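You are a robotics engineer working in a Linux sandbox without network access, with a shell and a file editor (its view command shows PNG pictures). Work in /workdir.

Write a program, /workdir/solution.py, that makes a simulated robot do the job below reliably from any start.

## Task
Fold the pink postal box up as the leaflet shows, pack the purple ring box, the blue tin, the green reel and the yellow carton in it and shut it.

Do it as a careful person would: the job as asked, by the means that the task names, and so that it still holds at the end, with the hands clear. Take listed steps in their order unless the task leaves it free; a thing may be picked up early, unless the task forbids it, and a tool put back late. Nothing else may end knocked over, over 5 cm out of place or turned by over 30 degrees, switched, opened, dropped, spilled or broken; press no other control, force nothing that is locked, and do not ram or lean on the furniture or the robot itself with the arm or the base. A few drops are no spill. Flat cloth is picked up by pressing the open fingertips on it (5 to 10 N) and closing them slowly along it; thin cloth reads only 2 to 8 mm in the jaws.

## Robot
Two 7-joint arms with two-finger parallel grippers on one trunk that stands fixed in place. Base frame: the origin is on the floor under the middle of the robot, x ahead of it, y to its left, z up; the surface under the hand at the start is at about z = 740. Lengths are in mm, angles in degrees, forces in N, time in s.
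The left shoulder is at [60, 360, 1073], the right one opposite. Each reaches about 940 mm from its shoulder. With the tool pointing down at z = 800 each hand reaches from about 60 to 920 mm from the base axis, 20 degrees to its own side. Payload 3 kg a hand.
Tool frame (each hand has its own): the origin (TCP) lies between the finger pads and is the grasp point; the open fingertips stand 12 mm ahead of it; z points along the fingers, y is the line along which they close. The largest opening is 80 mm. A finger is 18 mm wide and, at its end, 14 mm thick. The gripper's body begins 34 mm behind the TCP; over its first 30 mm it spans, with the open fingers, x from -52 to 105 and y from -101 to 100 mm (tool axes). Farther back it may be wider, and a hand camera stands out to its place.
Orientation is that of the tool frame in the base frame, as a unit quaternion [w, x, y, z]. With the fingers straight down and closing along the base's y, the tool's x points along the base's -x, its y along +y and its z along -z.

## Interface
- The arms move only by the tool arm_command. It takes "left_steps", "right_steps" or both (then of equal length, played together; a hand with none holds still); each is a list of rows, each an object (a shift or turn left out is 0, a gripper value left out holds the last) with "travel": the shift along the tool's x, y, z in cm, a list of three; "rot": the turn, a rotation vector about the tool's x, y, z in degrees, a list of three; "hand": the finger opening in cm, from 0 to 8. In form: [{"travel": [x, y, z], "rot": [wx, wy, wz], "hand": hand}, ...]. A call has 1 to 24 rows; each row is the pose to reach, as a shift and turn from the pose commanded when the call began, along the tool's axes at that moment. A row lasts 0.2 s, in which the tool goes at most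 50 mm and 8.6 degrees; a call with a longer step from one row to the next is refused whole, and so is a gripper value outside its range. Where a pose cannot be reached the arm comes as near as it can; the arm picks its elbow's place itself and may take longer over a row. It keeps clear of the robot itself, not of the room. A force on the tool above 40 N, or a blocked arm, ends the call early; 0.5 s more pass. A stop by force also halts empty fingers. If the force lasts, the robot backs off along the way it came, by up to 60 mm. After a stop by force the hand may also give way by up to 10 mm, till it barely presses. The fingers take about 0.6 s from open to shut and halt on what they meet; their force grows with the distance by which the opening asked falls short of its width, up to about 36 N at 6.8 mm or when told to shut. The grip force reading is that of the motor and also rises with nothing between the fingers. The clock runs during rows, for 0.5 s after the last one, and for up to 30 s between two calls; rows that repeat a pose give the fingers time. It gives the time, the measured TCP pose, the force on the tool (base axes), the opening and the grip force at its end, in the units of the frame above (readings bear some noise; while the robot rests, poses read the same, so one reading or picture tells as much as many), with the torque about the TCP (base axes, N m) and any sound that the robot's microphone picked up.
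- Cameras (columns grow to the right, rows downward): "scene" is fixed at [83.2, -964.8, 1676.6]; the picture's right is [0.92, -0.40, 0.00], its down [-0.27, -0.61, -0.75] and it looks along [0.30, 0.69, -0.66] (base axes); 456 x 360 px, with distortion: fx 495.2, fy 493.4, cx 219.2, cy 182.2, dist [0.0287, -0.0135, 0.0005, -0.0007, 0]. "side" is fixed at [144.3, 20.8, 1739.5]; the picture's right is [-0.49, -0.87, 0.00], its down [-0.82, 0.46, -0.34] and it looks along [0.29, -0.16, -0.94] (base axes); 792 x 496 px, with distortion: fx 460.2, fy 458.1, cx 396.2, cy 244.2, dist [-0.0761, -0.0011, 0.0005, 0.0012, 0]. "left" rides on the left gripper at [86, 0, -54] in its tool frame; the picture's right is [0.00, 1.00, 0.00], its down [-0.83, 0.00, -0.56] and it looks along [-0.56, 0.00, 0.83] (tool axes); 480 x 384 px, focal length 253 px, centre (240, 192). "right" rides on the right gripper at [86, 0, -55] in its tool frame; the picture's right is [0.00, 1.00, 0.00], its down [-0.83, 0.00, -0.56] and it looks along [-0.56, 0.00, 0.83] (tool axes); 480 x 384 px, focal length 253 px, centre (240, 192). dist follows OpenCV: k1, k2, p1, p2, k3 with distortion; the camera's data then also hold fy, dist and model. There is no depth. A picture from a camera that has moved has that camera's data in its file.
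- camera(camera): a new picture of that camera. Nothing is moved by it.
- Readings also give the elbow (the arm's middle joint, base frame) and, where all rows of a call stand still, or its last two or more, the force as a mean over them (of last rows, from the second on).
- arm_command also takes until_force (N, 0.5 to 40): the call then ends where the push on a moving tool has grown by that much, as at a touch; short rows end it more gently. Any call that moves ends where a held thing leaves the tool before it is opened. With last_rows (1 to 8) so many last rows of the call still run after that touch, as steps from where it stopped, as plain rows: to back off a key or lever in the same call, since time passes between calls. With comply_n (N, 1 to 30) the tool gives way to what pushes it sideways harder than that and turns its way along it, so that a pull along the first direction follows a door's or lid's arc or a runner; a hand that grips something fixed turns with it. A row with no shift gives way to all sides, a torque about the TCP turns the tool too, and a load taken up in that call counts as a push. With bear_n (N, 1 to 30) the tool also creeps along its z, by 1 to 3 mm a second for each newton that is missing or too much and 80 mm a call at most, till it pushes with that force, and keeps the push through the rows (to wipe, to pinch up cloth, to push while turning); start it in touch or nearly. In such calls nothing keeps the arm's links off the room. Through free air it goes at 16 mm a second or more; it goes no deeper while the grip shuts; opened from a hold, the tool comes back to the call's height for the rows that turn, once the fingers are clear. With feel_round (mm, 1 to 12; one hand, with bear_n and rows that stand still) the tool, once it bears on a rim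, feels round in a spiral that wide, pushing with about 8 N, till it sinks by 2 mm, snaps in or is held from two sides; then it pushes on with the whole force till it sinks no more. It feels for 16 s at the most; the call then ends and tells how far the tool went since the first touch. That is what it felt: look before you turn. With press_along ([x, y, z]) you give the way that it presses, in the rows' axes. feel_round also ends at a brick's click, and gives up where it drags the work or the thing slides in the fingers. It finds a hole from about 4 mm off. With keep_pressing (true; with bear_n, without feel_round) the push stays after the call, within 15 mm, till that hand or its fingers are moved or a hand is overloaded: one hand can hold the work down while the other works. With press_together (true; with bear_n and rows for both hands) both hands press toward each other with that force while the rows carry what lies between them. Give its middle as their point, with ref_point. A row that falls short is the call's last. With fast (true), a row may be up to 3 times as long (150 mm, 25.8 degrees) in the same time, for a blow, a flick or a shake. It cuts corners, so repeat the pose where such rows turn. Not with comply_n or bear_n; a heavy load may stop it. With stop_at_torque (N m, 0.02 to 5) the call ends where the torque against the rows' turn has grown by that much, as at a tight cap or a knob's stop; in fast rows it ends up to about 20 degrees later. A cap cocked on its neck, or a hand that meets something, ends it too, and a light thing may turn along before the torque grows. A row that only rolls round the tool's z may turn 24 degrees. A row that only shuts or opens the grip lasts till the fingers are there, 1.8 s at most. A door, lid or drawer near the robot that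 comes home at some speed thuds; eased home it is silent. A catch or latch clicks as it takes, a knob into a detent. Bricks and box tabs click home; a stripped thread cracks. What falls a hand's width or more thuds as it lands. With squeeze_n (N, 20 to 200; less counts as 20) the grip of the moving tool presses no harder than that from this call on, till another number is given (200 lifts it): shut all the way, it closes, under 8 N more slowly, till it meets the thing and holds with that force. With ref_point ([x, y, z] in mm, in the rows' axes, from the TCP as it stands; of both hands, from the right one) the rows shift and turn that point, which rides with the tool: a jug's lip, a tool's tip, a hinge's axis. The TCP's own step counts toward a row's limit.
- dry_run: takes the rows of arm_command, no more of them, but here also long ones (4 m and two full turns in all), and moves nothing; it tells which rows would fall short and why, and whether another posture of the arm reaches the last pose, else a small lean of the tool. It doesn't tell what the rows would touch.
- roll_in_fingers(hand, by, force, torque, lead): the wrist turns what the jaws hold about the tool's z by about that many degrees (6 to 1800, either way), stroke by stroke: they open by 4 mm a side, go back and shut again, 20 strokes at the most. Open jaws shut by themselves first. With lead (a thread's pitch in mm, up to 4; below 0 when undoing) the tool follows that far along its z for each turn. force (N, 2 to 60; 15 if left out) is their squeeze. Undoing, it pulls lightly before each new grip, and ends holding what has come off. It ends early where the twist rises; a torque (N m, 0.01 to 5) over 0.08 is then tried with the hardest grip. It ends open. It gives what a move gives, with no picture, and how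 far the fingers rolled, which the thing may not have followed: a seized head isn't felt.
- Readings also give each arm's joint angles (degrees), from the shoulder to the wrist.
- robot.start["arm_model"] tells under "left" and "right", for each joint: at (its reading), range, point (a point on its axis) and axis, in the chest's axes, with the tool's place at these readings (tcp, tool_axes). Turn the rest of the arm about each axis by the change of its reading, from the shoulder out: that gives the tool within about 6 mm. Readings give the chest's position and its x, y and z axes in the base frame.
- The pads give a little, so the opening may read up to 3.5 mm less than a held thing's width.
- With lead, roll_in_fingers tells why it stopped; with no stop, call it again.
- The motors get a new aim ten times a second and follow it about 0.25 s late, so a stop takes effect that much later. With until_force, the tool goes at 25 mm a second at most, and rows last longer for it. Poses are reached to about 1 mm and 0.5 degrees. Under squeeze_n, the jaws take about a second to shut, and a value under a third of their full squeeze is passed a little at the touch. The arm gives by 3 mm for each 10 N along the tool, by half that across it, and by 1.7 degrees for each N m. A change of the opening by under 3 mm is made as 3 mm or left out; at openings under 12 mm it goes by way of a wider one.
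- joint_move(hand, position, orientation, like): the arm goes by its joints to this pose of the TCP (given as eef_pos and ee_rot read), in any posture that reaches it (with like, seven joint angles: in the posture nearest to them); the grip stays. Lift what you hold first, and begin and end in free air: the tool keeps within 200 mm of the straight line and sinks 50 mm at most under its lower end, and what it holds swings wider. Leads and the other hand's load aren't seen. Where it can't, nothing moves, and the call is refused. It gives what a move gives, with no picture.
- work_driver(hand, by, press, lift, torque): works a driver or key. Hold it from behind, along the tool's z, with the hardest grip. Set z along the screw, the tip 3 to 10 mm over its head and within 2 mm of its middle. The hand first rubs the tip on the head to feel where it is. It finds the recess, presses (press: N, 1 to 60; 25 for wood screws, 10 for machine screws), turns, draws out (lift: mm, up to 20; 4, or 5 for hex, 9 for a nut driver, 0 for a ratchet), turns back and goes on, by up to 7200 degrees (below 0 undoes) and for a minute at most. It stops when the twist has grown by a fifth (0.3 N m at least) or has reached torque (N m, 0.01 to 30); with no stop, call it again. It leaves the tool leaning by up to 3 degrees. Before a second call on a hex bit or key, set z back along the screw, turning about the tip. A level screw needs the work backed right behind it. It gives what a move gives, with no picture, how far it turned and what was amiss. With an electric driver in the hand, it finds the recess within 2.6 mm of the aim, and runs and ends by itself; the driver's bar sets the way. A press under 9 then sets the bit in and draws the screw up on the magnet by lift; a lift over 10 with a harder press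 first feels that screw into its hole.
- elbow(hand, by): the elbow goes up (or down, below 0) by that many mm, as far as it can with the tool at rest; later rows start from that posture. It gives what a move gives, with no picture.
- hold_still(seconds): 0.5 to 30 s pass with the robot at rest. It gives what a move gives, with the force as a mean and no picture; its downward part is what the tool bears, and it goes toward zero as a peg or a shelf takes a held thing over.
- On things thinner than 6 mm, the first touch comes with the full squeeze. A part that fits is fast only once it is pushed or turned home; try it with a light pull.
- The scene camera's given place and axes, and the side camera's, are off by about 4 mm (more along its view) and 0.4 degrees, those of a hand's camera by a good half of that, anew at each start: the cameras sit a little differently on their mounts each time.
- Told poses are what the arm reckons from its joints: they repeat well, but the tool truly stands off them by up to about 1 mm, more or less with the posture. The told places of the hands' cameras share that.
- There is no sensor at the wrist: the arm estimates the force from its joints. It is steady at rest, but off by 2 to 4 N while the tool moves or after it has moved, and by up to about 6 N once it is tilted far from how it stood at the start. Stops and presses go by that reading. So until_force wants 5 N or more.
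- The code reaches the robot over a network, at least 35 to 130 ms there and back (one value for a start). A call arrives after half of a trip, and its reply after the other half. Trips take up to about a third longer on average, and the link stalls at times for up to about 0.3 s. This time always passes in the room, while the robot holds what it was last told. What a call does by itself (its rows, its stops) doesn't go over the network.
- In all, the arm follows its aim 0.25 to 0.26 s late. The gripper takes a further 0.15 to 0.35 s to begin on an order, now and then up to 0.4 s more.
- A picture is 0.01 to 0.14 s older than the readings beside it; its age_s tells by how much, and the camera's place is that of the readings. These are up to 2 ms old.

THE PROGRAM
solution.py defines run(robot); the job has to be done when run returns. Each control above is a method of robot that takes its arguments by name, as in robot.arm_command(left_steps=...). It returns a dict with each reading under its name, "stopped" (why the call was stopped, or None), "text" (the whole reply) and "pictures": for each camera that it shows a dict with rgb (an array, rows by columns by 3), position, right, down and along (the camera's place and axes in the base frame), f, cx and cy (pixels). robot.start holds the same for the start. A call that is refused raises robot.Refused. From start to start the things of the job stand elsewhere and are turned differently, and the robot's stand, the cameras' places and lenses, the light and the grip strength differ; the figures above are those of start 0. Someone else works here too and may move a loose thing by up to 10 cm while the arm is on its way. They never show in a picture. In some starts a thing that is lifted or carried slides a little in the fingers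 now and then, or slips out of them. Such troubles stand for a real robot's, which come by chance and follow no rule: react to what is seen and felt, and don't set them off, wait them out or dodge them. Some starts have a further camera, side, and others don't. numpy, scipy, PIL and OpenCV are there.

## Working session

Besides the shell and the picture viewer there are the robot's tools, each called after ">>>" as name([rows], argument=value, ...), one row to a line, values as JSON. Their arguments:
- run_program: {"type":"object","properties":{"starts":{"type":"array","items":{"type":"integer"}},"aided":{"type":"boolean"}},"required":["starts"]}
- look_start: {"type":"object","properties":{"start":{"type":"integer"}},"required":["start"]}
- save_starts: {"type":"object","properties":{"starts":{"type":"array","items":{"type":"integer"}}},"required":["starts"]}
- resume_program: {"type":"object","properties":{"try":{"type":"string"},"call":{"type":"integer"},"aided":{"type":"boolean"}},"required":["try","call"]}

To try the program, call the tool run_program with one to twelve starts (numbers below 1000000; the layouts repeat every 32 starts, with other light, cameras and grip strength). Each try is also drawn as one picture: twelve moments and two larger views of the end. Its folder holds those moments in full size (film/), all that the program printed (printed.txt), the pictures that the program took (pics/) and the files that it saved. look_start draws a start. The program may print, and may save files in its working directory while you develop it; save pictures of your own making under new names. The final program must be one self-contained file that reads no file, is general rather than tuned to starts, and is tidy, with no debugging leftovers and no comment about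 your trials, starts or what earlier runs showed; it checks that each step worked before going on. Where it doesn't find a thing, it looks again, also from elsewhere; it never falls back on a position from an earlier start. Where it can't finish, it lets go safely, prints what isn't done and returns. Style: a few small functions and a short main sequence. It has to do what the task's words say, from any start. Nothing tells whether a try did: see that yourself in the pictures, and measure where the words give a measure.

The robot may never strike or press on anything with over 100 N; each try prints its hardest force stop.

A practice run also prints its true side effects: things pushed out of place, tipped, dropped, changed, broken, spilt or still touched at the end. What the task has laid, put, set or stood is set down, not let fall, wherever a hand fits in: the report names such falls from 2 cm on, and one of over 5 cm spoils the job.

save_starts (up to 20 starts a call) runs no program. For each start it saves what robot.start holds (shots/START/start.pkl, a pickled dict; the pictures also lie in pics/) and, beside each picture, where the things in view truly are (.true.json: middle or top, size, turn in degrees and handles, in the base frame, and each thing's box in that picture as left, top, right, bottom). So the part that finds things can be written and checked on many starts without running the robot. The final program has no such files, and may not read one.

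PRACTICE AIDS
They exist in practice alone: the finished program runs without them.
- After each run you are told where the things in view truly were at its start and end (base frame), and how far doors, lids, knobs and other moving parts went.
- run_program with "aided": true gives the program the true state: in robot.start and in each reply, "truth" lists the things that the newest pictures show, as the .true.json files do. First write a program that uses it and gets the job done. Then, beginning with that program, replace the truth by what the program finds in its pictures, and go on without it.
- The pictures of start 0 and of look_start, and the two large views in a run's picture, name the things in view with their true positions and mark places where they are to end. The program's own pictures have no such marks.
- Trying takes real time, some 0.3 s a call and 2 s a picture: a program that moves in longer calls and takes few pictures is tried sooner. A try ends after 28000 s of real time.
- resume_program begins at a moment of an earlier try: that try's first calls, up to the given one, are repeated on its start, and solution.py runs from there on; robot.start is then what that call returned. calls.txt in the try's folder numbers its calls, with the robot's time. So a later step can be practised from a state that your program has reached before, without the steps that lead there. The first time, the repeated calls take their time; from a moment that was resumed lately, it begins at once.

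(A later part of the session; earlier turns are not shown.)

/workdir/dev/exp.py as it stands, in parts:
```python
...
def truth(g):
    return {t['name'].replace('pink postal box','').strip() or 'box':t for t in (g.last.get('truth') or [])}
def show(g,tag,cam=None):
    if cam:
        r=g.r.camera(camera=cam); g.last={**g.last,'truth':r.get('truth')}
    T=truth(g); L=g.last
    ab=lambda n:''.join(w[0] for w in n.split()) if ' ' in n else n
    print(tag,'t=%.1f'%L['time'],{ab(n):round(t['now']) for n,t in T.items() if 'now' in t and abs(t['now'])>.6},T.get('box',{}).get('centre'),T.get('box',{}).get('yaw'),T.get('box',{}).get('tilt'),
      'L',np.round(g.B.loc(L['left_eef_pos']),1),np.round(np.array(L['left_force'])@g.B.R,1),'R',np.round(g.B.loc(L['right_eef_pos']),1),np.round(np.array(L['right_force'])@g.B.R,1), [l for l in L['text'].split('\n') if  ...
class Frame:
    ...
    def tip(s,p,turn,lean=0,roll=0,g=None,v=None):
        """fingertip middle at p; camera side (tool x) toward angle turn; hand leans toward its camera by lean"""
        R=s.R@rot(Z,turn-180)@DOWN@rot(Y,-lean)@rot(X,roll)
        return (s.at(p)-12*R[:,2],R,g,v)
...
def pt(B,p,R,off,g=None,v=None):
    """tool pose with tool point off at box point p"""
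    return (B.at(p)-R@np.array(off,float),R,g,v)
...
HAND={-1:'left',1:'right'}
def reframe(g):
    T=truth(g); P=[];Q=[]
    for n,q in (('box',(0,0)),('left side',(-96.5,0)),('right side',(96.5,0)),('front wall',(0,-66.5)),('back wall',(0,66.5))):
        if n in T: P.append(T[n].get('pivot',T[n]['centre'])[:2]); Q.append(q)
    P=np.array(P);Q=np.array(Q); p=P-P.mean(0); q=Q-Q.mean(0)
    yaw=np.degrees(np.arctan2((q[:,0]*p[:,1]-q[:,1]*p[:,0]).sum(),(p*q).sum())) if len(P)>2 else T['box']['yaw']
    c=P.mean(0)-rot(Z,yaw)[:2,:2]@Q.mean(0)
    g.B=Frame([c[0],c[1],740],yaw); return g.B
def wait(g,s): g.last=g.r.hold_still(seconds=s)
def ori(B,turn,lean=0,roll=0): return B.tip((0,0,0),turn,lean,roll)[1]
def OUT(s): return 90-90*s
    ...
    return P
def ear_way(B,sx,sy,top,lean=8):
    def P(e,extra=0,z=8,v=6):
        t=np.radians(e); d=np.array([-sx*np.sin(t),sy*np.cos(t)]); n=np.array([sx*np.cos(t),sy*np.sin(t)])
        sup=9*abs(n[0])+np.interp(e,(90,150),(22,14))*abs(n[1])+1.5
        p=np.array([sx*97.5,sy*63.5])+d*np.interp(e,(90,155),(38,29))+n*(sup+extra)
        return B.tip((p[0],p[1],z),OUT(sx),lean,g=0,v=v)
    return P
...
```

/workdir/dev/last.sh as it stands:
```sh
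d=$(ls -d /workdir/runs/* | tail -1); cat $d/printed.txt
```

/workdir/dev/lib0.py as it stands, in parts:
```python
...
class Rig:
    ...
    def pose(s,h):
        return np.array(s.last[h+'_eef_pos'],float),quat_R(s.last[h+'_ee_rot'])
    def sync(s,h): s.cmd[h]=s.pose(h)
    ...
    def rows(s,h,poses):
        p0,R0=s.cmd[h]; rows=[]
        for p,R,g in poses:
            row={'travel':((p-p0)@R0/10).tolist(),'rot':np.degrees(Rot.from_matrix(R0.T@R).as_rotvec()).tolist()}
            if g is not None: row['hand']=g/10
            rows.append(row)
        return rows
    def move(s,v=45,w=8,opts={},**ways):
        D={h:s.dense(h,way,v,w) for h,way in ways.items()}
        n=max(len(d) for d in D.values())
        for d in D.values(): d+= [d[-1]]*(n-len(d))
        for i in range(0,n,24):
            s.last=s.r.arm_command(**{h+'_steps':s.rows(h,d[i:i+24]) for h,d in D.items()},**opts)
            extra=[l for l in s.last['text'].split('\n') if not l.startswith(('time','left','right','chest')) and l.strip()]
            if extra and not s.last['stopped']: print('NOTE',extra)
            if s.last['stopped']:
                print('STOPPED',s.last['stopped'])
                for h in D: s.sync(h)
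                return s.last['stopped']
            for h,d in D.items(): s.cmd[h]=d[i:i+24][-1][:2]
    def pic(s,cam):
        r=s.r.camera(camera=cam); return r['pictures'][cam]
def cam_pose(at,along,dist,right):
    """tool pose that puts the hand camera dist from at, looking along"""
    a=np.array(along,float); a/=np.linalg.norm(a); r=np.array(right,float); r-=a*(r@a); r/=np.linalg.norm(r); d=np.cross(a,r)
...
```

```bash
cd /workdir; cat runs/015_start22/printed.txt; cat runs/015_start22/calls.txt | cut -c1-200; ls runs/015_start22 runs/015_start22/*/; ls pics start0/pics
```

```text
ear in t=76.8 {'rs': 79, 'ls': 90, 'wt': 1, 'lbe': -1} [615.0, -64.0, 741.0] -95.0 0 L [-74.6 -42.4  20.2] [-1.2 -2.4  0.1] R [66.   1.9 15.2] [2.3 1.  7.6] []
ear out t=86.1 {'rs': 79, 'wt': 1, 'ls': 80, 'lbe': -1} [614.0, -64.0, 741.0] -95.0 0 L [-67.9 -96.9  82.1] [2.9 0.8 1.4] R [66.2  1.  14.9] [ 4.2 -1.   8.3] []
STOPPED stopped in row 24 (right hand): the force on the tool passed its limit at 40 N (the readings are from after the stop); the commanded pose is now the measured one
ear in t=91.6 {'lbe': -1, 'ls': 83, 'rs': 79, 'wt': 1} [610.0, -70.0, 741.0] -93.0 0 L [-63.1  85.5  20.2] [ 2.  -2.2  0.7] R [66.   0.2 15.4] [ 0.1 -0.5  0.6] []
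NOTE ['stops so far: 1, the hardest at 40 N']
ear out t=101.7 {'lbe': -1, 'ls': 80, 'rs': 79, 'wt': 1} [613.0, -78.0, 742.0] -93.0 0 L [-66.4  97.4  81.6] [ 3.1 -0.3 -0.2] R [66.1  0.5 15.5] [ 0.4 -0.5 -1.3] []
NOTE ['stops so far: 1, the hardest at 40 N']
NOTE ['stops so far: 1, the hardest at 40 N']
NOTE ['stops so far: 1, the hardest at 40 N']
NOTE ['stops so far: 1, the hardest at 40 N']
ear in t=113.0 {'rfe': 102, 'ls': 80, 'rs': 75, 'wt': 1, 'lbe': -1} [637.0, -47.0, 741.0] -85.0 0 L [-64.3   2.1  15.4] [-1.3  1.4  6.6] R [ 74.3 -46.6  25.9] [ -0.4 -17.8   7.4] []
NOTE ['stops so far: 1, the hardest at 40 N']
ear out t=122.3 {'ls': 80, 'rfe': 59, 'wt': 1, 'lbe': -1, 'rs': 79} [636.0, -48.0, 741.0] -84.0 0 L [-63.9   1.6  15.4] [-1.1 -0.7  7.3] R [ 68.3 -97.1  86.6] [ 0.5 -0.5 -0.3] []
STOPPED stopped in row 10 (right hand): the force on the tool passed its limit at 40 N (the readings are from after the stop); the commanded pose is now the measured one
ear in t=125.3 {'ls': 80, 'rs': 79, 'wt': 1, 'lbe': -1, 'rfe': 59} [636.0, -48.0, 742.0] -84.0 0 L [-64.1   0.8  15.4] [-0.4 -0.9 -0.2] R [126.  102.8  33.4] [-0.1  0.3 -1. ] []
NOTE ['stops so far: 2, the hardest at 40 N']
ear out t=136.1 {'rs': 79, 'ls': 80, 'wt': 1, 'rfe': 59, 'lbe': -1} [639.0, -25.0, 742.0] -87.0 0 L [-64.3   1.   15.4] [0.5 0.  0.4] R [66.4 97.2 81.1] [-0.5 -0.1 -1.3] []
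NOTE ['stops so far: 2, the hardest at 40 N']
NOTE ['stops so far: 2, the hardest at 40 N']
end t=139.0 {'rfe': 59, 'lfe': 18, 'rs': 79, 'ls': 80, 'lbe': -1, 'wt': 1} [639.0, -25.0, 742.0] -87.0 0 L [-177.9  -46.3  136.1] [ 0.4 -1.3  1.2] R [ 80.  -20.3 132.3] [ 0.4 -0.2 -0.8] []
1 2.2 s arm_command
2 2.3 s camera
3 5.4 s arm_command
4 7.8 s arm_command
5 13.3 s arm_command
6 14.5 s arm_command
7 16.4 s arm_command
8 17.6 s arm_command
9 21.4 s arm_command
10 23.9 s arm_command
11 29.3 s arm_command
12 30.6 s arm_command
13 32.4 s arm_command
14 33.6 s arm_command
15 37.5 s arm_command
16 42.3 s arm_command
17 45.2 s arm_command
18 46.3 s hold_still
19 49.0 s arm_command
20 51.8 s arm_command
21 62.4 s hold_still
22 65.1 s arm_command
23 66.9 s arm_command
24 69.7 s arm_command
25 75.2 s arm_command
26 76.8 s arm_command
27 82.5 s hold_still
28 86.1 s arm_command
29 91.6 s arm_command
30 97.2 s hold_still
31 101.7 s arm_command
32 103.1 s arm_command
33 106.0 s arm_command
34 111.4 s arm_command
35 113.0 s arm_command
36 118.7 s hold_still
37 122.3 s arm_command
38 125.3 s arm_command
39 130.9 s hold_still
40 136.1 s arm_command
41 137.6 s arm_command
42 139.0 s arm_command
43 139.1 s camera
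44 139.3 s camera
45 139.4 s camera
runs/015_start22:
calls.txt
film
film.png
pics
printed.txt
solution.py

runs/015_start22/film/:
00_32s.png
01_37s.png
02_52s.png
03_62s.png
04_70s.png
05_82s.png
06_92s.png
07_103s.png
08_111s.png
09_119s.png
10_136s.png
11_139s.png

runs/015_start22/pics/:
064_left.json
064_left.png
065_right.json
065_right.png
066_side.json
066_side.png
pics:
m.png
scenes.png
scenes2.png

start0/pics:
000_left.json
000_left.png
000_right.json
000_right.png
000_scene.json
000_scene.png
000_side.json
000_side.png
```

View /workdir/start0/pics/000_scene.png

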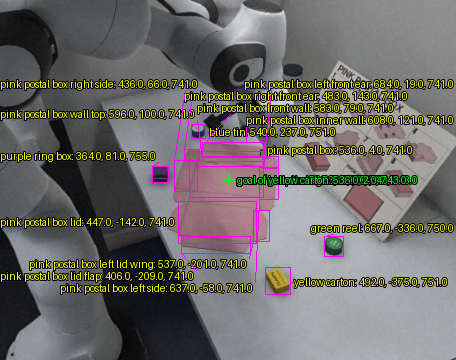

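View /workdir/runs/015_start22/film.png

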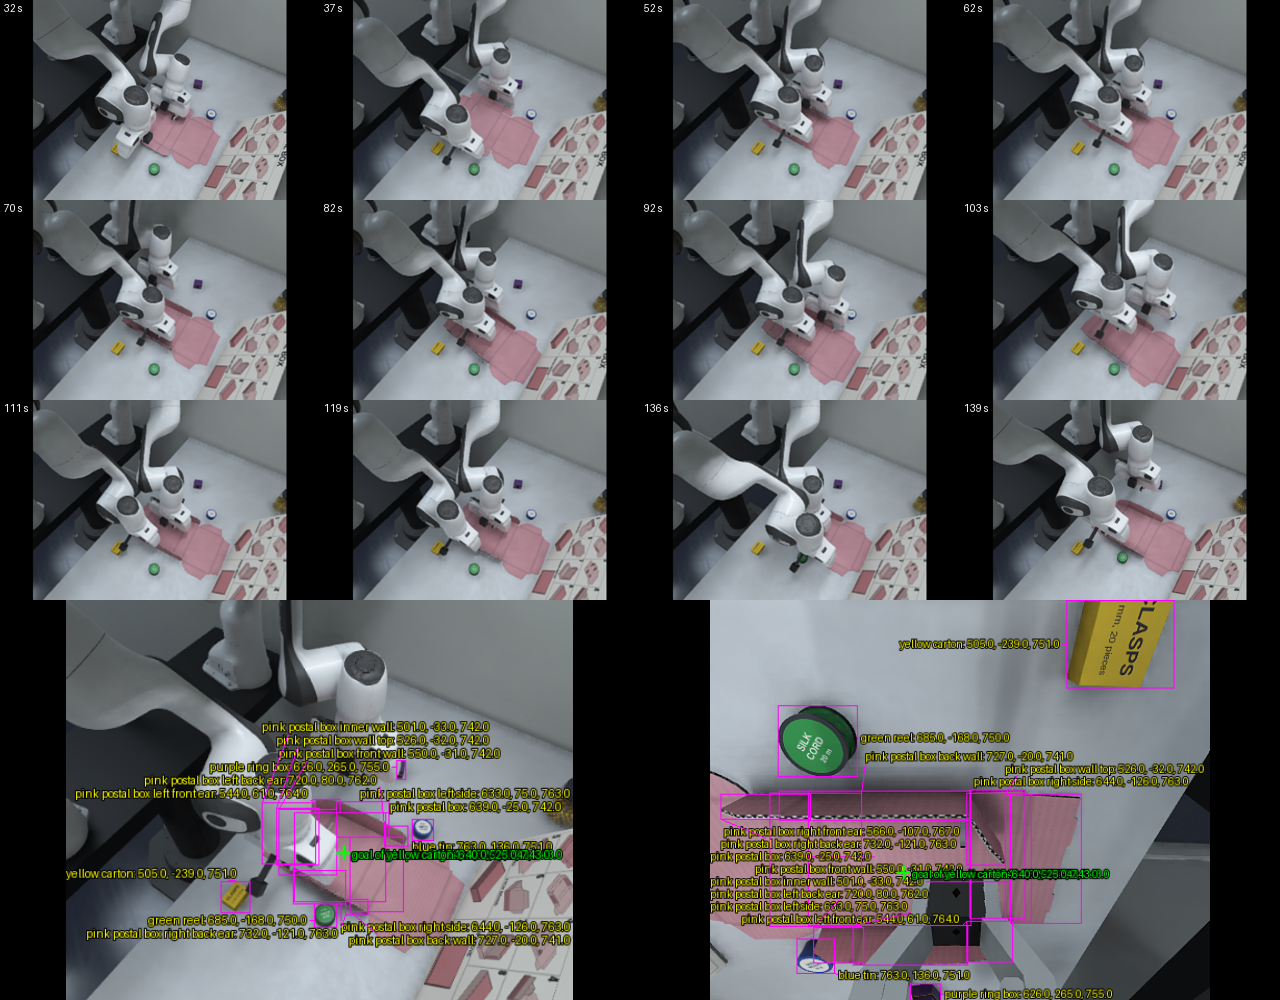

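```bash
cd /workdir; python3 - <<'E'
import re
s=open('dev/lib0.py').read()
s=s.replace("not l.startswith(('time','left','right','chest'))","not l.startswith(('time','left','right','chest','stops so'))")
open('dev/lib0.py','w').write(s)
E
cat > dev/mk.sh <<'E'
#!/bin/bash
# usage: mk.sh < body
cd /workdir; cat dev/lib0.py dev/exp.py - > solution.py
E
chmod +x dev/mk.sh
dev/mk.sh <<'E'
def run(robot):
    g=Rig(robot); B=reframe(g)
    g.move(**{HAND[s]:[B.tip((s*140,0,80),OUT(s),g=0),B.tip((s*200,0,200),OUT(s),g=0)] for s in HAND})
    show(g,'seen','side'); print(list(truth(g)))
    sx=-1; B=reframe(g); me,other=HAND[sx],HAND[-sx]
    H=lambda z,v=None:B.tip((-sx*65,0,z),OUT(-sx),0,g=50,v=v)
    P=ear_way(B,sx,-1,157)
    g.move(**{other:[H(90)],me:[P(0,15,90,45)]})
    g.move(**{other:[H(15,20),H(6,5),H(-4,2)]}); show(g,'held')
    g.move(**{me:[P(0,15,8,20)]}); show(g,'down')
    for e in range(0,100,10):
        g.move(**{me:[P(e,v=4)]}); show(g,'e%d'%e)
        if e in (20,50,90): g.r.camera(camera='left'); show(g,'','side')
E
```

```text
(no output)
```

>>> resume_program(try="runs/013_start22", call=22, aided=true)

```text
start 22: the program ran to its end; ended at 86 s after 21 calls; force stops 0; side effects: postal is still touched; postal left front ear is still touched; picture: runs/016_start22/film.png
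truly, at the start (base frame, mm): pink postal box middle [580.0, -26.0, 741.0], turned -88.0 degrees; purple ring box middle [626.0, 265.0, 755.0], turned -69.0 degrees; pink postal box inside top [581.0, -26.0, 743.0], turned -88.0 degrees; blue tin middle [763.0, 136.0, 751.0], turned -147.0 degrees; green reel middle [684.0, -227.0, 750.0], turned -128.0 degrees; yellow carton middle [505.0, -239.0, 751.0], turned 91.0 degrees; pink postal box right front ear middle [494.0, -147.0, 741.0], turned to -0.0 degrees (shut 90.0, open 0.0); pink postal box right side middle [584.0, -144.0, 741.0], turned to 0.0 degrees (shut 90.0, open 0.0); pink postal box left back ear middle [662.0, 96.0, 741.0], turned to 0.0 degrees (shut 90.0, open 0.0); pink postal box left side middle [575.0, 92.0, 741.0], turned to 0.0 degrees (shut 90.0, open 0.0); pink postal box left lid wing middle [749.0, 89.0, 741.0], turned to 0.0 degrees (shut 90.0, open 0.0); pink postal box right back ear middle [672.0, -140.0, 741.0], turned to 0.0 degrees (shut 90.0, open 0.0); pink postal box left front ear middle [485.0, 88.0, 741.0], turned to -0.0 degrees (shut 90.0, open 0.0); pink postal box front wall middle [491.0, -29.0, 741.0], turned to -0.0 degrees (shut 90.0, open 0.0); pink postal box wall top middle [467.0, -30.0, 741.0], turned to -0.0 degrees (shut 90.0, open 0.0); pink postal box inner wall middle [442.0, -31.0, 741.0], turned to 0.0 degrees (shut 90.0, open 0.0)
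truly, at the end (base frame, mm): pink postal box middle [596.0, -46.0, 743.0], turned -91.0 degrees; purple ring box middle [626.0, 265.0, 755.0], turned -69.0 degrees; pink postal box inside top [598.0, -46.0, 744.0], turned -91.0 degrees; blue tin middle [763.0, 136.0, 751.0], turned -147.0 degrees; green reel middle [684.0, -227.0, 750.0], turned -128.0 degrees; yellow carton middle [505.0, -239.0, 751.0], turned 91.0 degrees; pink postal box left front ear middle [513.0, 32.0, 763.0], turned to 38.0 degrees (shut 90.0, open 0.0); pink postal box right side middle [595.0, -147.0, 764.0], turned to 79.0 degrees (shut 90.0, open 0.0); pink postal box wall top middle [483.0, -45.0, 741.0], turned to 3.4 degrees (shut 90.0, open 0.0); pink postal box front wall middle [508.0, -45.0, 743.0], turned to -4.3 degrees (shut 90.0, open 0.0); pink postal box inner wall middle [458.0, -45.0, 742.0], turned to -0.0 degrees (shut 90.0, open 0.0); pink postal box right front ear middle [505.0, -146.0, 765.0], turned to -0.0 degrees (shut 90.0, open 0.0); pink postal box right back ear middle [683.0, -148.0, 762.0], turned to -0.0 degrees (shut 90.0, open 0.0); pink postal box left side middle [597.0, 47.0, 764.0], turned to 98.2 degrees (shut 90.0, open 0.0); pink postal box back wall middle [684.0, -47.0, 741.0], turned to 1.0 degrees (shut 90.0, open 0.0); pink postal box left back ear middle [685.0, 47.0, 762.0], turned to -1.1 degrees (shut 90.0, open 0.0)
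truly, parts that move: pink postal box right front ear turns from 90 (shut) to 0 (open) degrees: -0 at the start, -0 to -0 on the way, -0 at the end; pink postal box right side turns from 90 (shut) to 0 (open) degrees: 0 at the start, 0 to 79.1 on the way, 79 at the end; pink postal box left back ear turns from 90 (shut) to 0 (open) degrees: 0 at the start, -1.1 to 0 on the way, -1.1 at the end; pink postal box left side turns from 90 (shut) to 0 (open) degrees: 0 at the start, 0 to 98.7 on the way, 98.2 at the end; pink postal box left lid wing turns from 90 (shut) to 0 (open) degrees: 0 at the start, 0 to 0 on the way, 0 at the end; pink postal box right back ear turns from 90 (shut) to 0 (open) degrees: 0 at the start, 0 to 0 on the way, -0 at the end; pink postal box left front ear turns from 90 (shut) to 0 (open) degrees: -0 at the start, -1.1 to 38 on the way, 38 at the end; pink postal box front wall turns from 90 (shut) to 0 (open) degrees: -0 at the start, -4.5 to -0 on the way, -4.3 at the end
d wing', 'back wall', 'front wall']
held t=72.7 {'rs': 79, 'lfe': -1, 'ls': 80} [583.0, -27.0, 741.0] -88.0 0 L [-125.1 -100.8  103.2] [-1.2 -0.4  0.2] R [65.9  0.8 15. ] [ 2.3 -4.7 15.3] []
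down t=74.5 {'lfe': -1, 'rs': 79, 'ls': 80} [583.0, -27.0, 741.0] -88.0 0 L [-125.1 -101.2   20.6] [0.4 1.2 0.8] R [65.9  0.8 15. ] [ 1.9 -4.1 14.5] []
e0 t=75.9 {'lfe': 3, 'rs': 79, 'ls': 83} [583.0, -27.0, 741.0] -87.0 0 L [-110.1 -100.7   21.3] [0.1 0.4 0.9] R [65.9  0.9 15. ] [ 1.9 -4.2 14.8] []
e10 t=76.8 {'lfe': 6, 'rs': 79, 'ls': 86} [583.0, -27.0, 741.0] -87.0 0 L [-106.9 -102.5   20.5] [-0.8  0.2  0.2] R [65.9  0.9 15. ] [ 1.8 -4.  14.7] []
e20 t=77.8 {'lfe': 12, 'rs': 79, 'ls': 88} [583.0, -27.0, 741.0] -87.0 0 L [-102.7 -105.1   21. ] [-1.5  0.4 -0.7] R [65.8  0.9 15. ] [ 1.9 -3.9 14.6] []
 t=77.8 {'lfe': 12, 'rs': 79, 'ls': 88} [583.0, -27.0, 741.0] -87.0 0 L [-102.7 -105.1   21. ] [-1.5  0.4 -0.7] R [65.8  0.9 15. ] [ 1.9 -3.9 14.6] []
e30 t=79.2 {'lfe': 19, 'rs': 79, 'ls': 90} [583.0, -27.0, 741.0] -87.0 0 L [ -98.1 -106.2   21.3] [-1.3  0.9 -0.6] R [65.8  1.  15. ] [ 1.8 -3.8 14.4] []
e40 t=80.2 {'lfe': 28, 'rs': 79, 'ls': 93} [583.0, -27.0, 741.0] -87.0 0 L [ -92.2 -107.2   20.9] [-1.4 -0.2  1.1] R [65.8  1.  15. ] [ 2.1 -4.  14.7] []
e50 t=81.2 {'lfe': 32, 'rs': 79, 'ls': 94} [584.0, -27.0, 742.0] -87.0 0 L [ -88.2 -105.9   21. ] [-7.9 -1.8  3.2] R [66.5  1.8 15.2] [ 5.3 -2.1 13.6] []
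 t=81.2 {'lfe': 32, 'rs': 79, 'ls': 94} [584.0, -27.0, 742.0] -87.0 0 L [ -88.2 -105.9   21. ] [-7.9 -1.8  3.2] R [66.5  1.8 15.2] [ 5.3 -2.1 13.6] []
e60 t=82.6 {'lfe': 32, 'rs': 79, 'wt': 1, 'fw': -2, 'ls': 96} [585.0, -29.0, 742.0] -87.0 0 L [ -84.  -104.2   21.2] [-12.9  -5.5   3. ] R [68.7  3.4 15.3] [ 8.7  0.9 13.7] []
e70 t=83.6 {'lfe': 36, 'rs': 79, 'wt': 3, 'fw': -4, 'ls': 98, 'bw': 1} [587.0, -32.0, 743.0] -87.0 1 L [ -78.8 -101.5   22. ] [-18.6 -10.4   5.1] R [70.5  4.4 16.2] [12.3  3.2 15.2] []
e80 t=84.9 {'lfe': 37, 'rs': 79, 'wt': 4, 'fw': -4, 'ls': 99, 'bw': 1, 'lbe': -1} [591.0, -38.0, 743.0] -88.0 1 L [-73.7 -95.7  21.9] [-18.9 -10.9   7. ] R [71.   5.1 16.8] [12.2  5.  16.1] []
e90 t=86.1 {'lfe': 38, 'rs': 79, 'wt': 3, 'fw': -4, 'ls': 98, 'bw': 1, 'lbe': -1} [596.0, -46.0, 743.0] -91.0 1 L [-68.3 -87.7  22. ] [-16.7  -9.5   7. ] R [70.7  4.9 16.7] [13.6  4.8 15.2] []
 t=86.1 {'lfe': 38, 'rs': 79, 'wt': 3, 'fw': -4, 'ls': 98, 'bw': 1, 'lbe': -1} [596.0, -46.0, 743.0] -91.0 1 L [-68.3 -87.7  22. ] [-16.7  -9.5   7. ] R [70.7  4.9 16.7] [13.6  4.8 15.2] []
```

```bash
cd /workdir
python3 - <<'E'
s=open('/workdir/dev/exp.py').read()
s=s[:s.index('def ear_way')]
s+='''def hull(open_=0):
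    """corners of the two fingers in the tool frame"""
    return np.array([(x,sy*(open_/2+y),z) for x in(-9,9) for sy in(-1,1) for y,z in((14,12),(14+34*.268,-22))])
def ear_pose(B,sx,sy,e,side=82,extra=0,up=0,v=6,lean=15):
    s,t=np.radians(side),np.radians(e)
    h=np.array([sx*np.cos(s),0,np.sin(s)]); m=np.array([sx*np.sin(s),0,-np.cos(s)]); y=np.array([0,sy,0.])
    d=y*np.cos(t)-m*np.sin(t); n=m*np.cos(t)+y*np.sin(t)
    R=ori(B,OUT(sx),np.interp(e,(60,110),(lean,0)),-sx*sy*np.interp(e,(0,30,60,110),(4,12,12,0)))
    Rl=B.R.T@R
    p=np.array([sx*96.5,sy*63.5,1.5])+d*np.interp(e,(90,155),(36,29))+h*10
    sup=max(-(hull()-[0,0,12])@Rl.T@n)
    p=p+n*(1.5+sup+extra)+[0,0,up]
    return pt(B,p,R,(0,0,12),0,v)
'''
open('/workdir/dev/exp.py','w').write(s)
E
python3 - <<'E'
exec(open('/workdir/dev/lib0.py').read()); exec(open('/workdir/dev/exp.py').read())
B=Frame((0,0,0),0)
for sx,sy in((-1,-1),(1,1),(1,-1)):
  for e in (0,30,60,90,120,157):
    p,R,_,_=ear_pose(B,sx,sy,e); print(sx,sy,e,np.round(p+12*R[:,2],1),np.round(-R[:,2],2))
E
```

```text
-1 -1 0 [-108.3  -99.5    9.9] [-0.26 -0.07  0.96]
-1 -1 30 [ -93.6 -102.6   12. ] [-0.25 -0.21  0.94]
-1 -1 60 [-75.8 -96.8  14.5] [-0.25 -0.21  0.94]
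-1 -1 90 [-62.2 -85.2  16.4] [-0.1  -0.08  0.99]
-1 -1 120 [-58.1 -67.6  17. ] [-0. -0.  1.]
-1 -1 157 [-72.8 -42.7  14.9] [-0. -0.  1.]
1 1 0 [108.3  99.5   9.9] [0.26 0.07 0.96]
1 1 30 [ 93.6 102.6  12. ] [0.25 0.21 0.94]
1 1 60 [75.8 96.8 14.5] [0.25 0.21 0.94]
1 1 90 [62.2 85.2 16.4] [0.1  0.08 0.99]
1 1 120 [58.1 67.6 17. ] [-0. -0.  1.]
1 1 157 [72.8 42.7 14.9] [-0. -0.  1.]
1 -1 0 [108.3 -99.5   9.9] [ 0.26 -0.07  0.96]
1 -1 30 [  93.6 -102.6   12. ] [ 0.25 -0.21  0.94]
1 -1 60 [ 75.8 -96.8  14.5] [ 0.25 -0.21  0.94]
1 -1 90 [ 62.2 -85.2  16.4] [ 0.1  -0.08  0.99]
1 -1 120 [ 58.1 -67.6  17. ] [-0. -0.  1.]
1 -1 157 [ 72.8 -42.7  14.9] [-0. -0.  1.]
```

```bash
cd /workdir; dev/mk.sh <<'E'
def run(robot):
    g=Rig(robot); B=reframe(g)
    g.move(**{HAND[s]:[B.tip((s*140,0,80),OUT(s),g=0),B.tip((s*200,0,200),OUT(s),g=0)] for s in HAND})
    show(g,'seen','side')
    for sx in(-1,1):
        B=reframe(g); me,other=HAND[sx],HAND[-sx]
        H=lambda z,v=None:B.tip((-sx*65,0,z),OUT(-sx),0,g=50,v=v)
        g.move(**{other:[H(90)],me:[ear_pose(B,sx,-1,0,extra=10,up=80,v=45)]})
        g.move(**{other:[H(15,20),H(6,5),H(-4,2)]})
        for sy in(-1,1):
            P=lambda e,**k:ear_pose(B,sx,sy,e,**k)
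            g.move(**{me:[P(0,extra=10,up=70,v=45),P(0,extra=10,v=20)]})
            for e in ((20,40,60,90,120,140,157) if (sx,sy)==(-1,-1) else (90,157)):
                e0=0 if e==20 or (e==90 and (sx,sy)!=(-1,-1)) else e1
                g.move(**{me:[P(a) for a in np.arange(e0,e+.1,(e-e0)/np.ceil((e-e0)/10))]}); show(g,'e%d'%e); e1=e
            wait(g,4)
            g.move(**{me:[P(e,v=10) for e in np.linspace(157,80,6)]+[P(80,extra=3,up=60,v=20)]}); show(g,'out')
        g.move(**{other:[H(90,20)]})
    g.move(left=[B.tip((-130,0,150),180)],right=[B.tip((130,0,150),0)]); g.pic('left'); g.pic('right'); show(g,'end','side')
E
```

```text
(no output)
```

>>> resume_program(try="runs/013_start22", call=22, aided=true)

```text
start 22: the program ran to its end; ended at 158 s after 37 calls; force stops 0; side effects: none; picture: runs/017_start22/film.png
truly, at the start (base frame, mm): pink postal box middle [580.0, -26.0, 741.0], turned -88.0 degrees; purple ring box middle [626.0, 265.0, 755.0], turned -69.0 degrees; pink postal box inside top [581.0, -26.0, 743.0], turned -88.0 degrees; blue tin middle [763.0, 136.0, 751.0], turned -147.0 degrees; green reel middle [684.0, -227.0, 750.0], turned -128.0 degrees; yellow carton middle [505.0, -239.0, 751.0], turned 91.0 degrees; pink postal box right front ear middle [494.0, -147.0, 741.0], turned to -0.0 degrees (shut 90.0, open 0.0); pink postal box right side middle [584.0, -144.0, 741.0], turned to 0.0 degrees (shut 90.0, open 0.0); pink postal box left back ear middle [662.0, 96.0, 741.0], turned to 0.0 degrees (shut 90.0, open 0.0); pink postal box left side middle [575.0, 92.0, 741.0], turned to 0.0 degrees (shut 90.0, open 0.0); pink postal box left lid wing middle [749.0, 89.0, 741.0], turned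 to 0.0 degrees (shut 90.0, open 0.0); pink postal box right back ear middle [672.0, -140.0, 741.0], turned to 0.0 degrees (shut 90.0, open 0.0); pink postal box left front ear middle [485.0, 88.0, 741.0], turned to -0.0 degrees (shut 90.0, open 0.0); pink postal box front wall middle [491.0, -29.0, 741.0], turned to -0.0 degrees (shut 90.0, open 0.0); pink postal box wall top middle [467.0, -30.0, 741.0], turned to -0.0 degrees (shut 90.0, open 0.0); pink postal box inner wall middle [442.0, -31.0, 741.0], turned to 0.0 degrees (shut 90.0, open 0.0)
truly, at the end (base frame, mm): pink postal box middle [585.0, -23.0, 742.0], turned -86.0 degrees; purple ring box middle [626.0, 265.0, 755.0], turned -69.0 degrees; pink postal box inside top [587.0, -23.0, 743.0], turned -86.0 degrees; blue tin middle [763.0, 139.0, 751.0], turned -148.0 degrees; green reel middle [684.0, -227.0, 750.0], turned -128.0 degrees; yellow carton middle [505.0, -239.0, 751.0], turned 91.0 degrees; pink postal box right side middle [591.0, -126.0, 762.0], turned to 73.2 degrees (shut 90.0, open 0.0); pink postal box left side middle [579.0, 77.0, 763.0], turned to 79.1 degrees (shut 90.0, open 0.0); pink postal box left front ear middle [510.0, 47.0, 768.0], turned to 73.9 degrees (shut 90.0, open 0.0); pink postal box right front ear middle [527.0, -104.0, 770.0], turned to 90.6 degrees (shut 90.0, open 0.0); pink postal box right back ear middle [652.0, -98.0, 769.0], turned to 93.3 degrees (shut 90.0, open 0.0); pink postal box left back ear middle [641.0, 57.0, 767.0], turned to 95.0 degrees (shut 90.0, open 0.0); pink postal box front wall middle [497.0, -29.0, 742.0], turned to 0.1 degrees (shut 90.0, open 0.0); pink postal box back wall middle [673.0, -17.0, 742.0], turned to -0.0 degrees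 (shut 90.0, open 0.0); pink postal box wall top middle [472.0, -30.0, 742.0], turned to -0.0 degrees (shut 90.0, open 0.0); pink postal box right lid wing middle [765.0, -120.0, 742.0], turned to 0.2 degrees (shut 90.0, open 0.0)
truly, parts that move: pink postal box right front ear turns from 90 (shut) to 0 (open) degrees: -0 at the start, -0 to 157.3 on the way, 90.6 at the end; pink postal box right side turns from 90 (shut) to 0 (open) degrees: 0 at the start, 0 to 92 on the way, 73.2 at the end; pink postal box left back ear turns from 90 (shut) to 0 (open) degrees: 0 at the start, -1.1 to 164 on the way, 95 at the end; pink postal box left side turns from 90 (shut) to 0 (open) degrees: 0 at the start, 0 to 91.2 on the way, 79.1 at the end; pink postal box left lid wing turns from 90 (shut) to 0 (open) degrees: 0 at the start, 0 to 0 on the way, 0 at the end; pink postal box right back ear turns from 90 (shut) to 0 (open) degrees: 0 at the start, 0 to 160.3 on the way, 93.3 at the end; pink postal box left front ear turns from 90 (shut) to 0 (open) degrees: -0 at the start, -1.1 to 144.4 on the way, 73.9 at the end; pink postal box front wall turns from 90 (shut) to 0 (open) degrees: -0 at the start, -0 to 0.1 on the way, 0.1 at the end
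 'ls': 87, 'lbe': -1} [583.0, -26.0, 741.0] -87.0 0 L [-63.7 -86.   29.9] [ 0.5 -1.4  1.6] R [65.9  1.3 15. ] [ 2.4 -3.8 12.3] []
e120 t=81.4 {'lfe': 85, 'rs': 79, 'ls': 88, 'lbe': -1} [583.0, -26.0, 741.0] -87.0 0 L [-62.8 -84.4  29.5] [ 0.6 -1.1  1.8] R [65.9  1.4 15. ] [ 2.  -3.5 11.7] []
e140 t=83.0 {'lfe': 119, 'rs': 79, 'ls': 84, 'lbe': -1} [583.0, -26.0, 741.0] -88.0 0 L [-68.9 -69.5  29.8] [ 0.8 -0.4  2.3] R [65.9  1.4 15. ] [ 2.2 -3.7 12.2] []
e157 t=84.7 {'lfe': 144, 'rs': 79, 'ls': 77, 'lbe': -1} [583.0, -26.0, 741.0] -88.0 0 L [-77.9 -59.6  27.8] [ 2.2 -0.7  2.7] R [65.9  1.4 15. ] [ 2.1 -3.2 11.7] []
out t=93.0 {'rs': 79, 'lfe': 83, 'ls': 79} [584.0, -26.0, 741.0] -88.0 0 L [ -79.4 -116.2   84.3] [ 1.2 -1.   2. ] R [65.8  1.5 15. ] [ 2.2 -2.6 11.2] []
e90 t=99.4 {'lbe': 119, 'rs': 79, 'ls': 91} [583.0, -27.0, 741.0] -87.0 0 L [-69.   69.7  39.5] [0.1 2.2 2. ] R [66.2  1.5 15. ] [ 0.7 -2.1 11.3] []
e157 t=102.8 {'lbe': 164, 'rs': 79, 'ls': 75, 'lfe': 83} [583.0, -27.0, 741.0] -87.0 0 L [-78.5  26.1  33.9] [ 3.6 -0.6  0.5] R [66.1  1.6 15. ] [ 0.9 -2.8 12.5] []
out t=111.1 {'rs': 79, 'lbe': 95, 'ls': 74} [583.0, -26.0, 741.0] -87.0 0 L [-79.9  73.6  98.3] [ 1.2 -1.9 -0.2] R [66.   1.9 15.1] [ 0.9 -2.  11.5] []
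e90 t=123.6 {'rfe': 84, 'ls': 80, 'lfe': 75, 'lbe': 95, 'rs': 89} [583.0, -25.0, 741.0] -88.0 0 L [-67.3 -15.2  17.6] [ 0.7 -3.  12.5] R [ 63.7 -86.   29.2] [-0.7 -2.9  0.2] []
e157 t=127.4 {'rfe': 157, 'ls': 80, 'rs': 76, 'lfe': 75, 'lbe': 95} [584.0, -25.0, 741.0] -88.0 0 L [-67.3 -15.2  17.6] [ 0.5 -1.6 12.2] R [ 73.4 -42.2  26.8] [-2.1 -1.6  0.3] []
out t=135.6 {'ls': 80, 'lfe': 75, 'rfe': 91, 'lbe': 95, 'rs': 74} [584.0, -25.0, 741.0] -88.0 0 L [-67.3 -15.1  17.6] [ 0.7 -0.9 11.2] R [ 69.4 -95.   87.6] [ 0.8 -1.1 -0.5] []
e90 t=141.9 {'rbe': 90, 'ls': 80, 'lfe': 75, 'lbe': 95, 'rs': 92} [586.0, -23.0, 742.0] -86.0 0 L [-67.7 -14.4  17.4] [-0.  -0.4 11.4] R [63.7 86.9 28.5] [ 0.8  1.7 -1. ] []
e157 t=145.8 {'rbe': 160, 'ls': 80, 'rs': 74, 'lfe': 75, 'lbe': 95, 'rfe': 91} [586.0, -24.0, 741.0] -86.0 0 L [-67.6 -14.5  17.4] [-0.1 -0.4 11.4] R [72.3 42.6 26.8] [-0.8 -0.6 -1. ] []
out t=154.1 {'ls': 80, 'lfe': 75, 'rbe': 93, 'lbe': 95, 'rs': 73} [586.0, -24.0, 741.0] -86.0 0 L [-67.6 -14.4  17.4] [-0.1 -0.5 11.9] R [69.3 95.6 87.7] [-0.5 -0.6 -0.6] []
end t=157.2 {'rs': 73, 'ls': 79, 'lfe': 74, 'rfe': 91, 'rbe': 93, 'lbe': 95} [585.0, -23.0, 742.0] -86.0 0 L [-146.9  -25.8  159.1] [ 3.5 -1.1  1.3] R [130.2   0.1 161.4] [ 1.5  0.  -0.8] []
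```

```bash
cd /workdir; bash dev/last.sh
```

```text
seen t=67.0 {'ls': 80, 'rs': 79, 'lbe': -1, 'lfe': -1} [583.0, -27.0, 742.0] -88.0 0 L [-200.3    0.6  212.4] [1.4 1.2 0.5] R [200.2   0.2 212.4] [-0.7 -2.1 -0.3] []
e20 t=75.3 {'lfe': 19, 'rs': 79, 'ls': 81} [583.0, -26.0, 741.0] -88.0 0 L [-103.  -103.7   23.4] [-0.5  1.  -0.3] R [66.   1.2 15. ] [ 1.3 -3.6 11.7] []
e40 t=76.5 {'lfe': 38, 'rs': 79, 'ls': 83} [583.0, -26.0, 741.0] -88.0 0 L [ -91.3 -103.7   25.1] [-0.3 -0.3 -0.5] R [66.   1.3 15. ] [ 2.  -3.5 11.9] []
e60 t=78.2 {'lfe': 57, 'rs': 79, 'ls': 83} [583.0, -26.0, 741.0] -87.0 0 L [-79.4 -99.2  27. ] [-0.1 -1.3  0.6] R [66.   1.3 15. ] [ 1.8 -3.6 12. ] []
e90 t=80.2 {'lfe': 82, 'rs': 79, 'ls': 87, 'lbe': -1} [583.0, -26.0, 741.0] -87.0 0 L [-63.7 -86.   29.9] [ 0.5 -1.4  1.6] R [65.9  1.3 15. ] [ 2.4 -3.8 12.3] []
e120 t=81.4 {'lfe': 85, 'rs': 79, 'ls': 88, 'lbe': -1} [583.0, -26.0, 741.0] -87.0 0 L [-62.8 -84.4  29.5] [ 0.6 -1.1  1.8] R [65.9  1.4 15. ] [ 2.  -3.5 11.7] []
e140 t=83.0 {'lfe': 119, 'rs': 79, 'ls': 84, 'lbe': -1} [583.0, -26.0, 741.0] -88.0 0 L [-68.9 -69.5  29.8] [ 0.8 -0.4  2.3] R [65.9  1.4 15. ] [ 2.2 -3.7 12.2] []
e157 t=84.7 {'lfe': 144, 'rs': 79, 'ls': 77, 'lbe': -1} [583.0, -26.0, 741.0] -88.0 0 L [-77.9 -59.6  27.8] [ 2.2 -0.7  2.7] R [65.9  1.4 15. ] [ 2.1 -3.2 11.7] []
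out t=93.0 {'rs': 79, 'lfe': 83, 'ls': 79} [584.0, -26.0, 741.0] -88.0 0 L [ -79.4 -116.2   84.3] [ 1.2 -1.   2. ] R [65.8  1.5 15. ] [ 2.2 -2.6 11.2] []
e90 t=99.4 {'lbe': 119, 'rs': 79, 'ls': 91} [583.0, -27.0, 741.0] -87.0 0 L [-69.   69.7  39.5] [0.1 2.2 2. ] R [66.2  1.5 15. ] [ 0.7 -2.1 11.3] []
e157 t=102.8 {'lbe': 164, 'rs': 79, 'ls': 75, 'lfe': 83} [583.0, -27.0, 741.0] -87.0 0 L [-78.5  26.1  33.9] [ 3.6 -0.6  0.5] R [66.1  1.6 15. ] [ 0.9 -2.8 12.5] []
out t=111.1 {'rs': 79, 'lbe': 95, 'ls': 74} [583.0, -26.0, 741.0] -87.0 0 L [-79.9  73.6  98.3] [ 1.2 -1.9 -0.2] R [66.   1.9 15.1] [ 0.9 -2.  11.5] []
e90 t=123.6 {'rfe': 84, 'ls': 80, 'lfe': 75, 'lbe': 95, 'rs': 89} [583.0, -25.0, 741.0] -88.0 0 L [-67.3 -15.2  17.6] [ 0.7 -3.  12.5] R [ 63.7 -86.   29.2] [-0.7 -2.9  0.2] []
e157 t=127.4 {'rfe': 157, 'ls': 80, 'rs': 76, 'lfe': 75, 'lbe': 95} [584.0, -25.0, 741.0] -88.0 0 L [-67.3 -15.2  17.6] [ 0.5 -1.6 12.2] R [ 73.4 -42.2  26.8] [-2.1 -1.6  0.3] []
out t=135.6 {'ls': 80, 'lfe': 75, 'rfe': 91, 'lbe': 95, 'rs': 74} [584.0, -25.0, 741.0] -88.0 0 L [-67.3 -15.1  17.6] [ 0.7 -0.9 11.2] R [ 69.4 -95.   87.6] [ 0.8 -1.1 -0.5] []
e90 t=141.9 {'rbe': 90, 'ls': 80, 'lfe': 75, 'lbe': 95, 'rs': 92} [586.0, -23.0, 742.0] -86.0 0 L [-67.7 -14.4  17.4] [-0.  -0.4 11.4] R [63.7 86.9 28.5] [ 0.8  1.7 -1. ] []
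e157 t=145.8 {'rbe': 160, 'ls': 80, 'rs': 74, 'lfe': 75, 'lbe': 95, 'rfe': 91} [586.0, -24.0, 741.0] -86.0 0 L [-67.6 -14.5  17.4] [-0.1 -0.4 11.4] R [72.3 42.6 26.8] [-0.8 -0.6 -1. ] []
out t=154.1 {'ls': 80, 'lfe': 75, 'rbe': 93, 'lbe': 95, 'rs': 73} [586.0, -24.0, 741.0] -86.0 0 L [-67.6 -14.4  17.4] [-0.1 -0.5 11.9] R [69.3 95.6 87.7] [-0.5 -0.6 -0.6] []
end t=157.2 {'rs': 73, 'ls': 79, 'lfe': 74, 'rfe': 91, 'rbe': 93, 'lbe': 95} [585.0, -23.0, 742.0] -86.0 0 L [-146.9  -25.8  159.1] [ 3.5 -1.1  1.3] R [130.2   0.1 161.4] [ 1.5  0.  -0.8] []
```

```bash
cd /workdir
python3 - <<'E'
s=open('/workdir/dev/lib0.py').read()
s=s.replace("""            extra=[l for l in s.last['text'].split('\\n') if not l.startswith(('time','left','right','chest','stops so')) and l.strip()]""",
"""            extra=[l for l in s.last['text'].split('\\n') if not l.startswith(('time','left_','right_','chest','stops so')) and l.strip()]""")
s=s.replace("""            for h,d in D.items(): s.cmd[h]=d[i:i+24][-1][:2]
""","""            for h,d in D.items():
                s.cmd[h]=d[i:i+24][-1][:2]
                err=np.linalg.norm(s.pose(h)[0]-s.cmd[h][0])
                if err>9: print('OFF',h,round(err,1),s.last['text'][:600]); s.sync(h)
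""")
open('/workdir/dev/lib0.py','w').write(s)
E
cat >> dev/exp.py <<'E'
def fold_ears(g,sx,hx=72,top=157,hold=4):
    B=reframe(g); me,other=HAND[sx],HAND[-sx]
    H=lambda z,v=None:B.tip((-sx*hx,0,z),OUT(-sx),0,g=50,v=v)
    g.move(**{other:[H(90)],me:[ear_pose(B,sx,-1,0,extra=10,up=80,v=45)]})
    g.move(**{other:[H(15,20),H(6,5),H(-4,2)]})
    for sy in(-1,1):
        P=lambda e,**k:ear_pose(B,sx,sy,e,**k)
        g.move(**{me:[P(0,extra=10,up=70,v=45),P(0,extra=10,v=20)]+[P(a,v=9) for a in np.linspace(0,top,14)]}); show(g,'ear')
        wait(g,hold)
        g.move(**{me:[P(e,v=14) for e in np.linspace(top,80,5)]+[P(80,extra=3,up=60,v=30)]})
    g.move(**{other:[H(90,20)]}); show(g,'ears done')
def dry(g,**ways):
    r=g.r.dry_run(**{h+'_steps':g.rows(h,[w[:3] for w in way]) for h,way in ways.items()}); print('DRY',r['text'][:700])
E
dev/mk.sh <<'E'
def run(robot):
    g=Rig(robot); B=reframe(g)
    g.move(**{HAND[s]:[B.tip((s*140,0,80),OUT(s),g=0),B.tip((s*200,0,200),OUT(s),g=0)] for s in HAND})
    show(g,'seen','side')
    fold_ears(g,-1); fold_ears(g,1); B=reframe(g)
    g.move(**{HAND[s]:[B.tip((s*130,0,90),OUT(s),g=0),B.tip((s*130,0,25),OUT(s),g=0),B.tip((s*107,0,25),OUT(s),g=0,v=5),B.tip((s*130,0,25),OUT(s),g=0),B.tip((s*130,0,90),OUT(s),g=0),B.tip((s*200,0,200),OUT(s),g=0)] for s in HAND})
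    show(g,'seen','side')
    B=reframe(g)
    H=lambda z,v=None:B.tip((-55,42,z),115,8,g=30,v=v)
    g.move(left=[H(90),H(15,20),H(6,5),H(-4,2)]); show(g,'held')
    for roll in (0,15):
        dry(g,right=[B.tip((56,y,z),0,0,roll,g=44) for y,z in((-190,100),(-190,0),(-104,55),(-84,55),(-64,47),(-54,47),(-64,20))])
E
```

```text
(no output)
```

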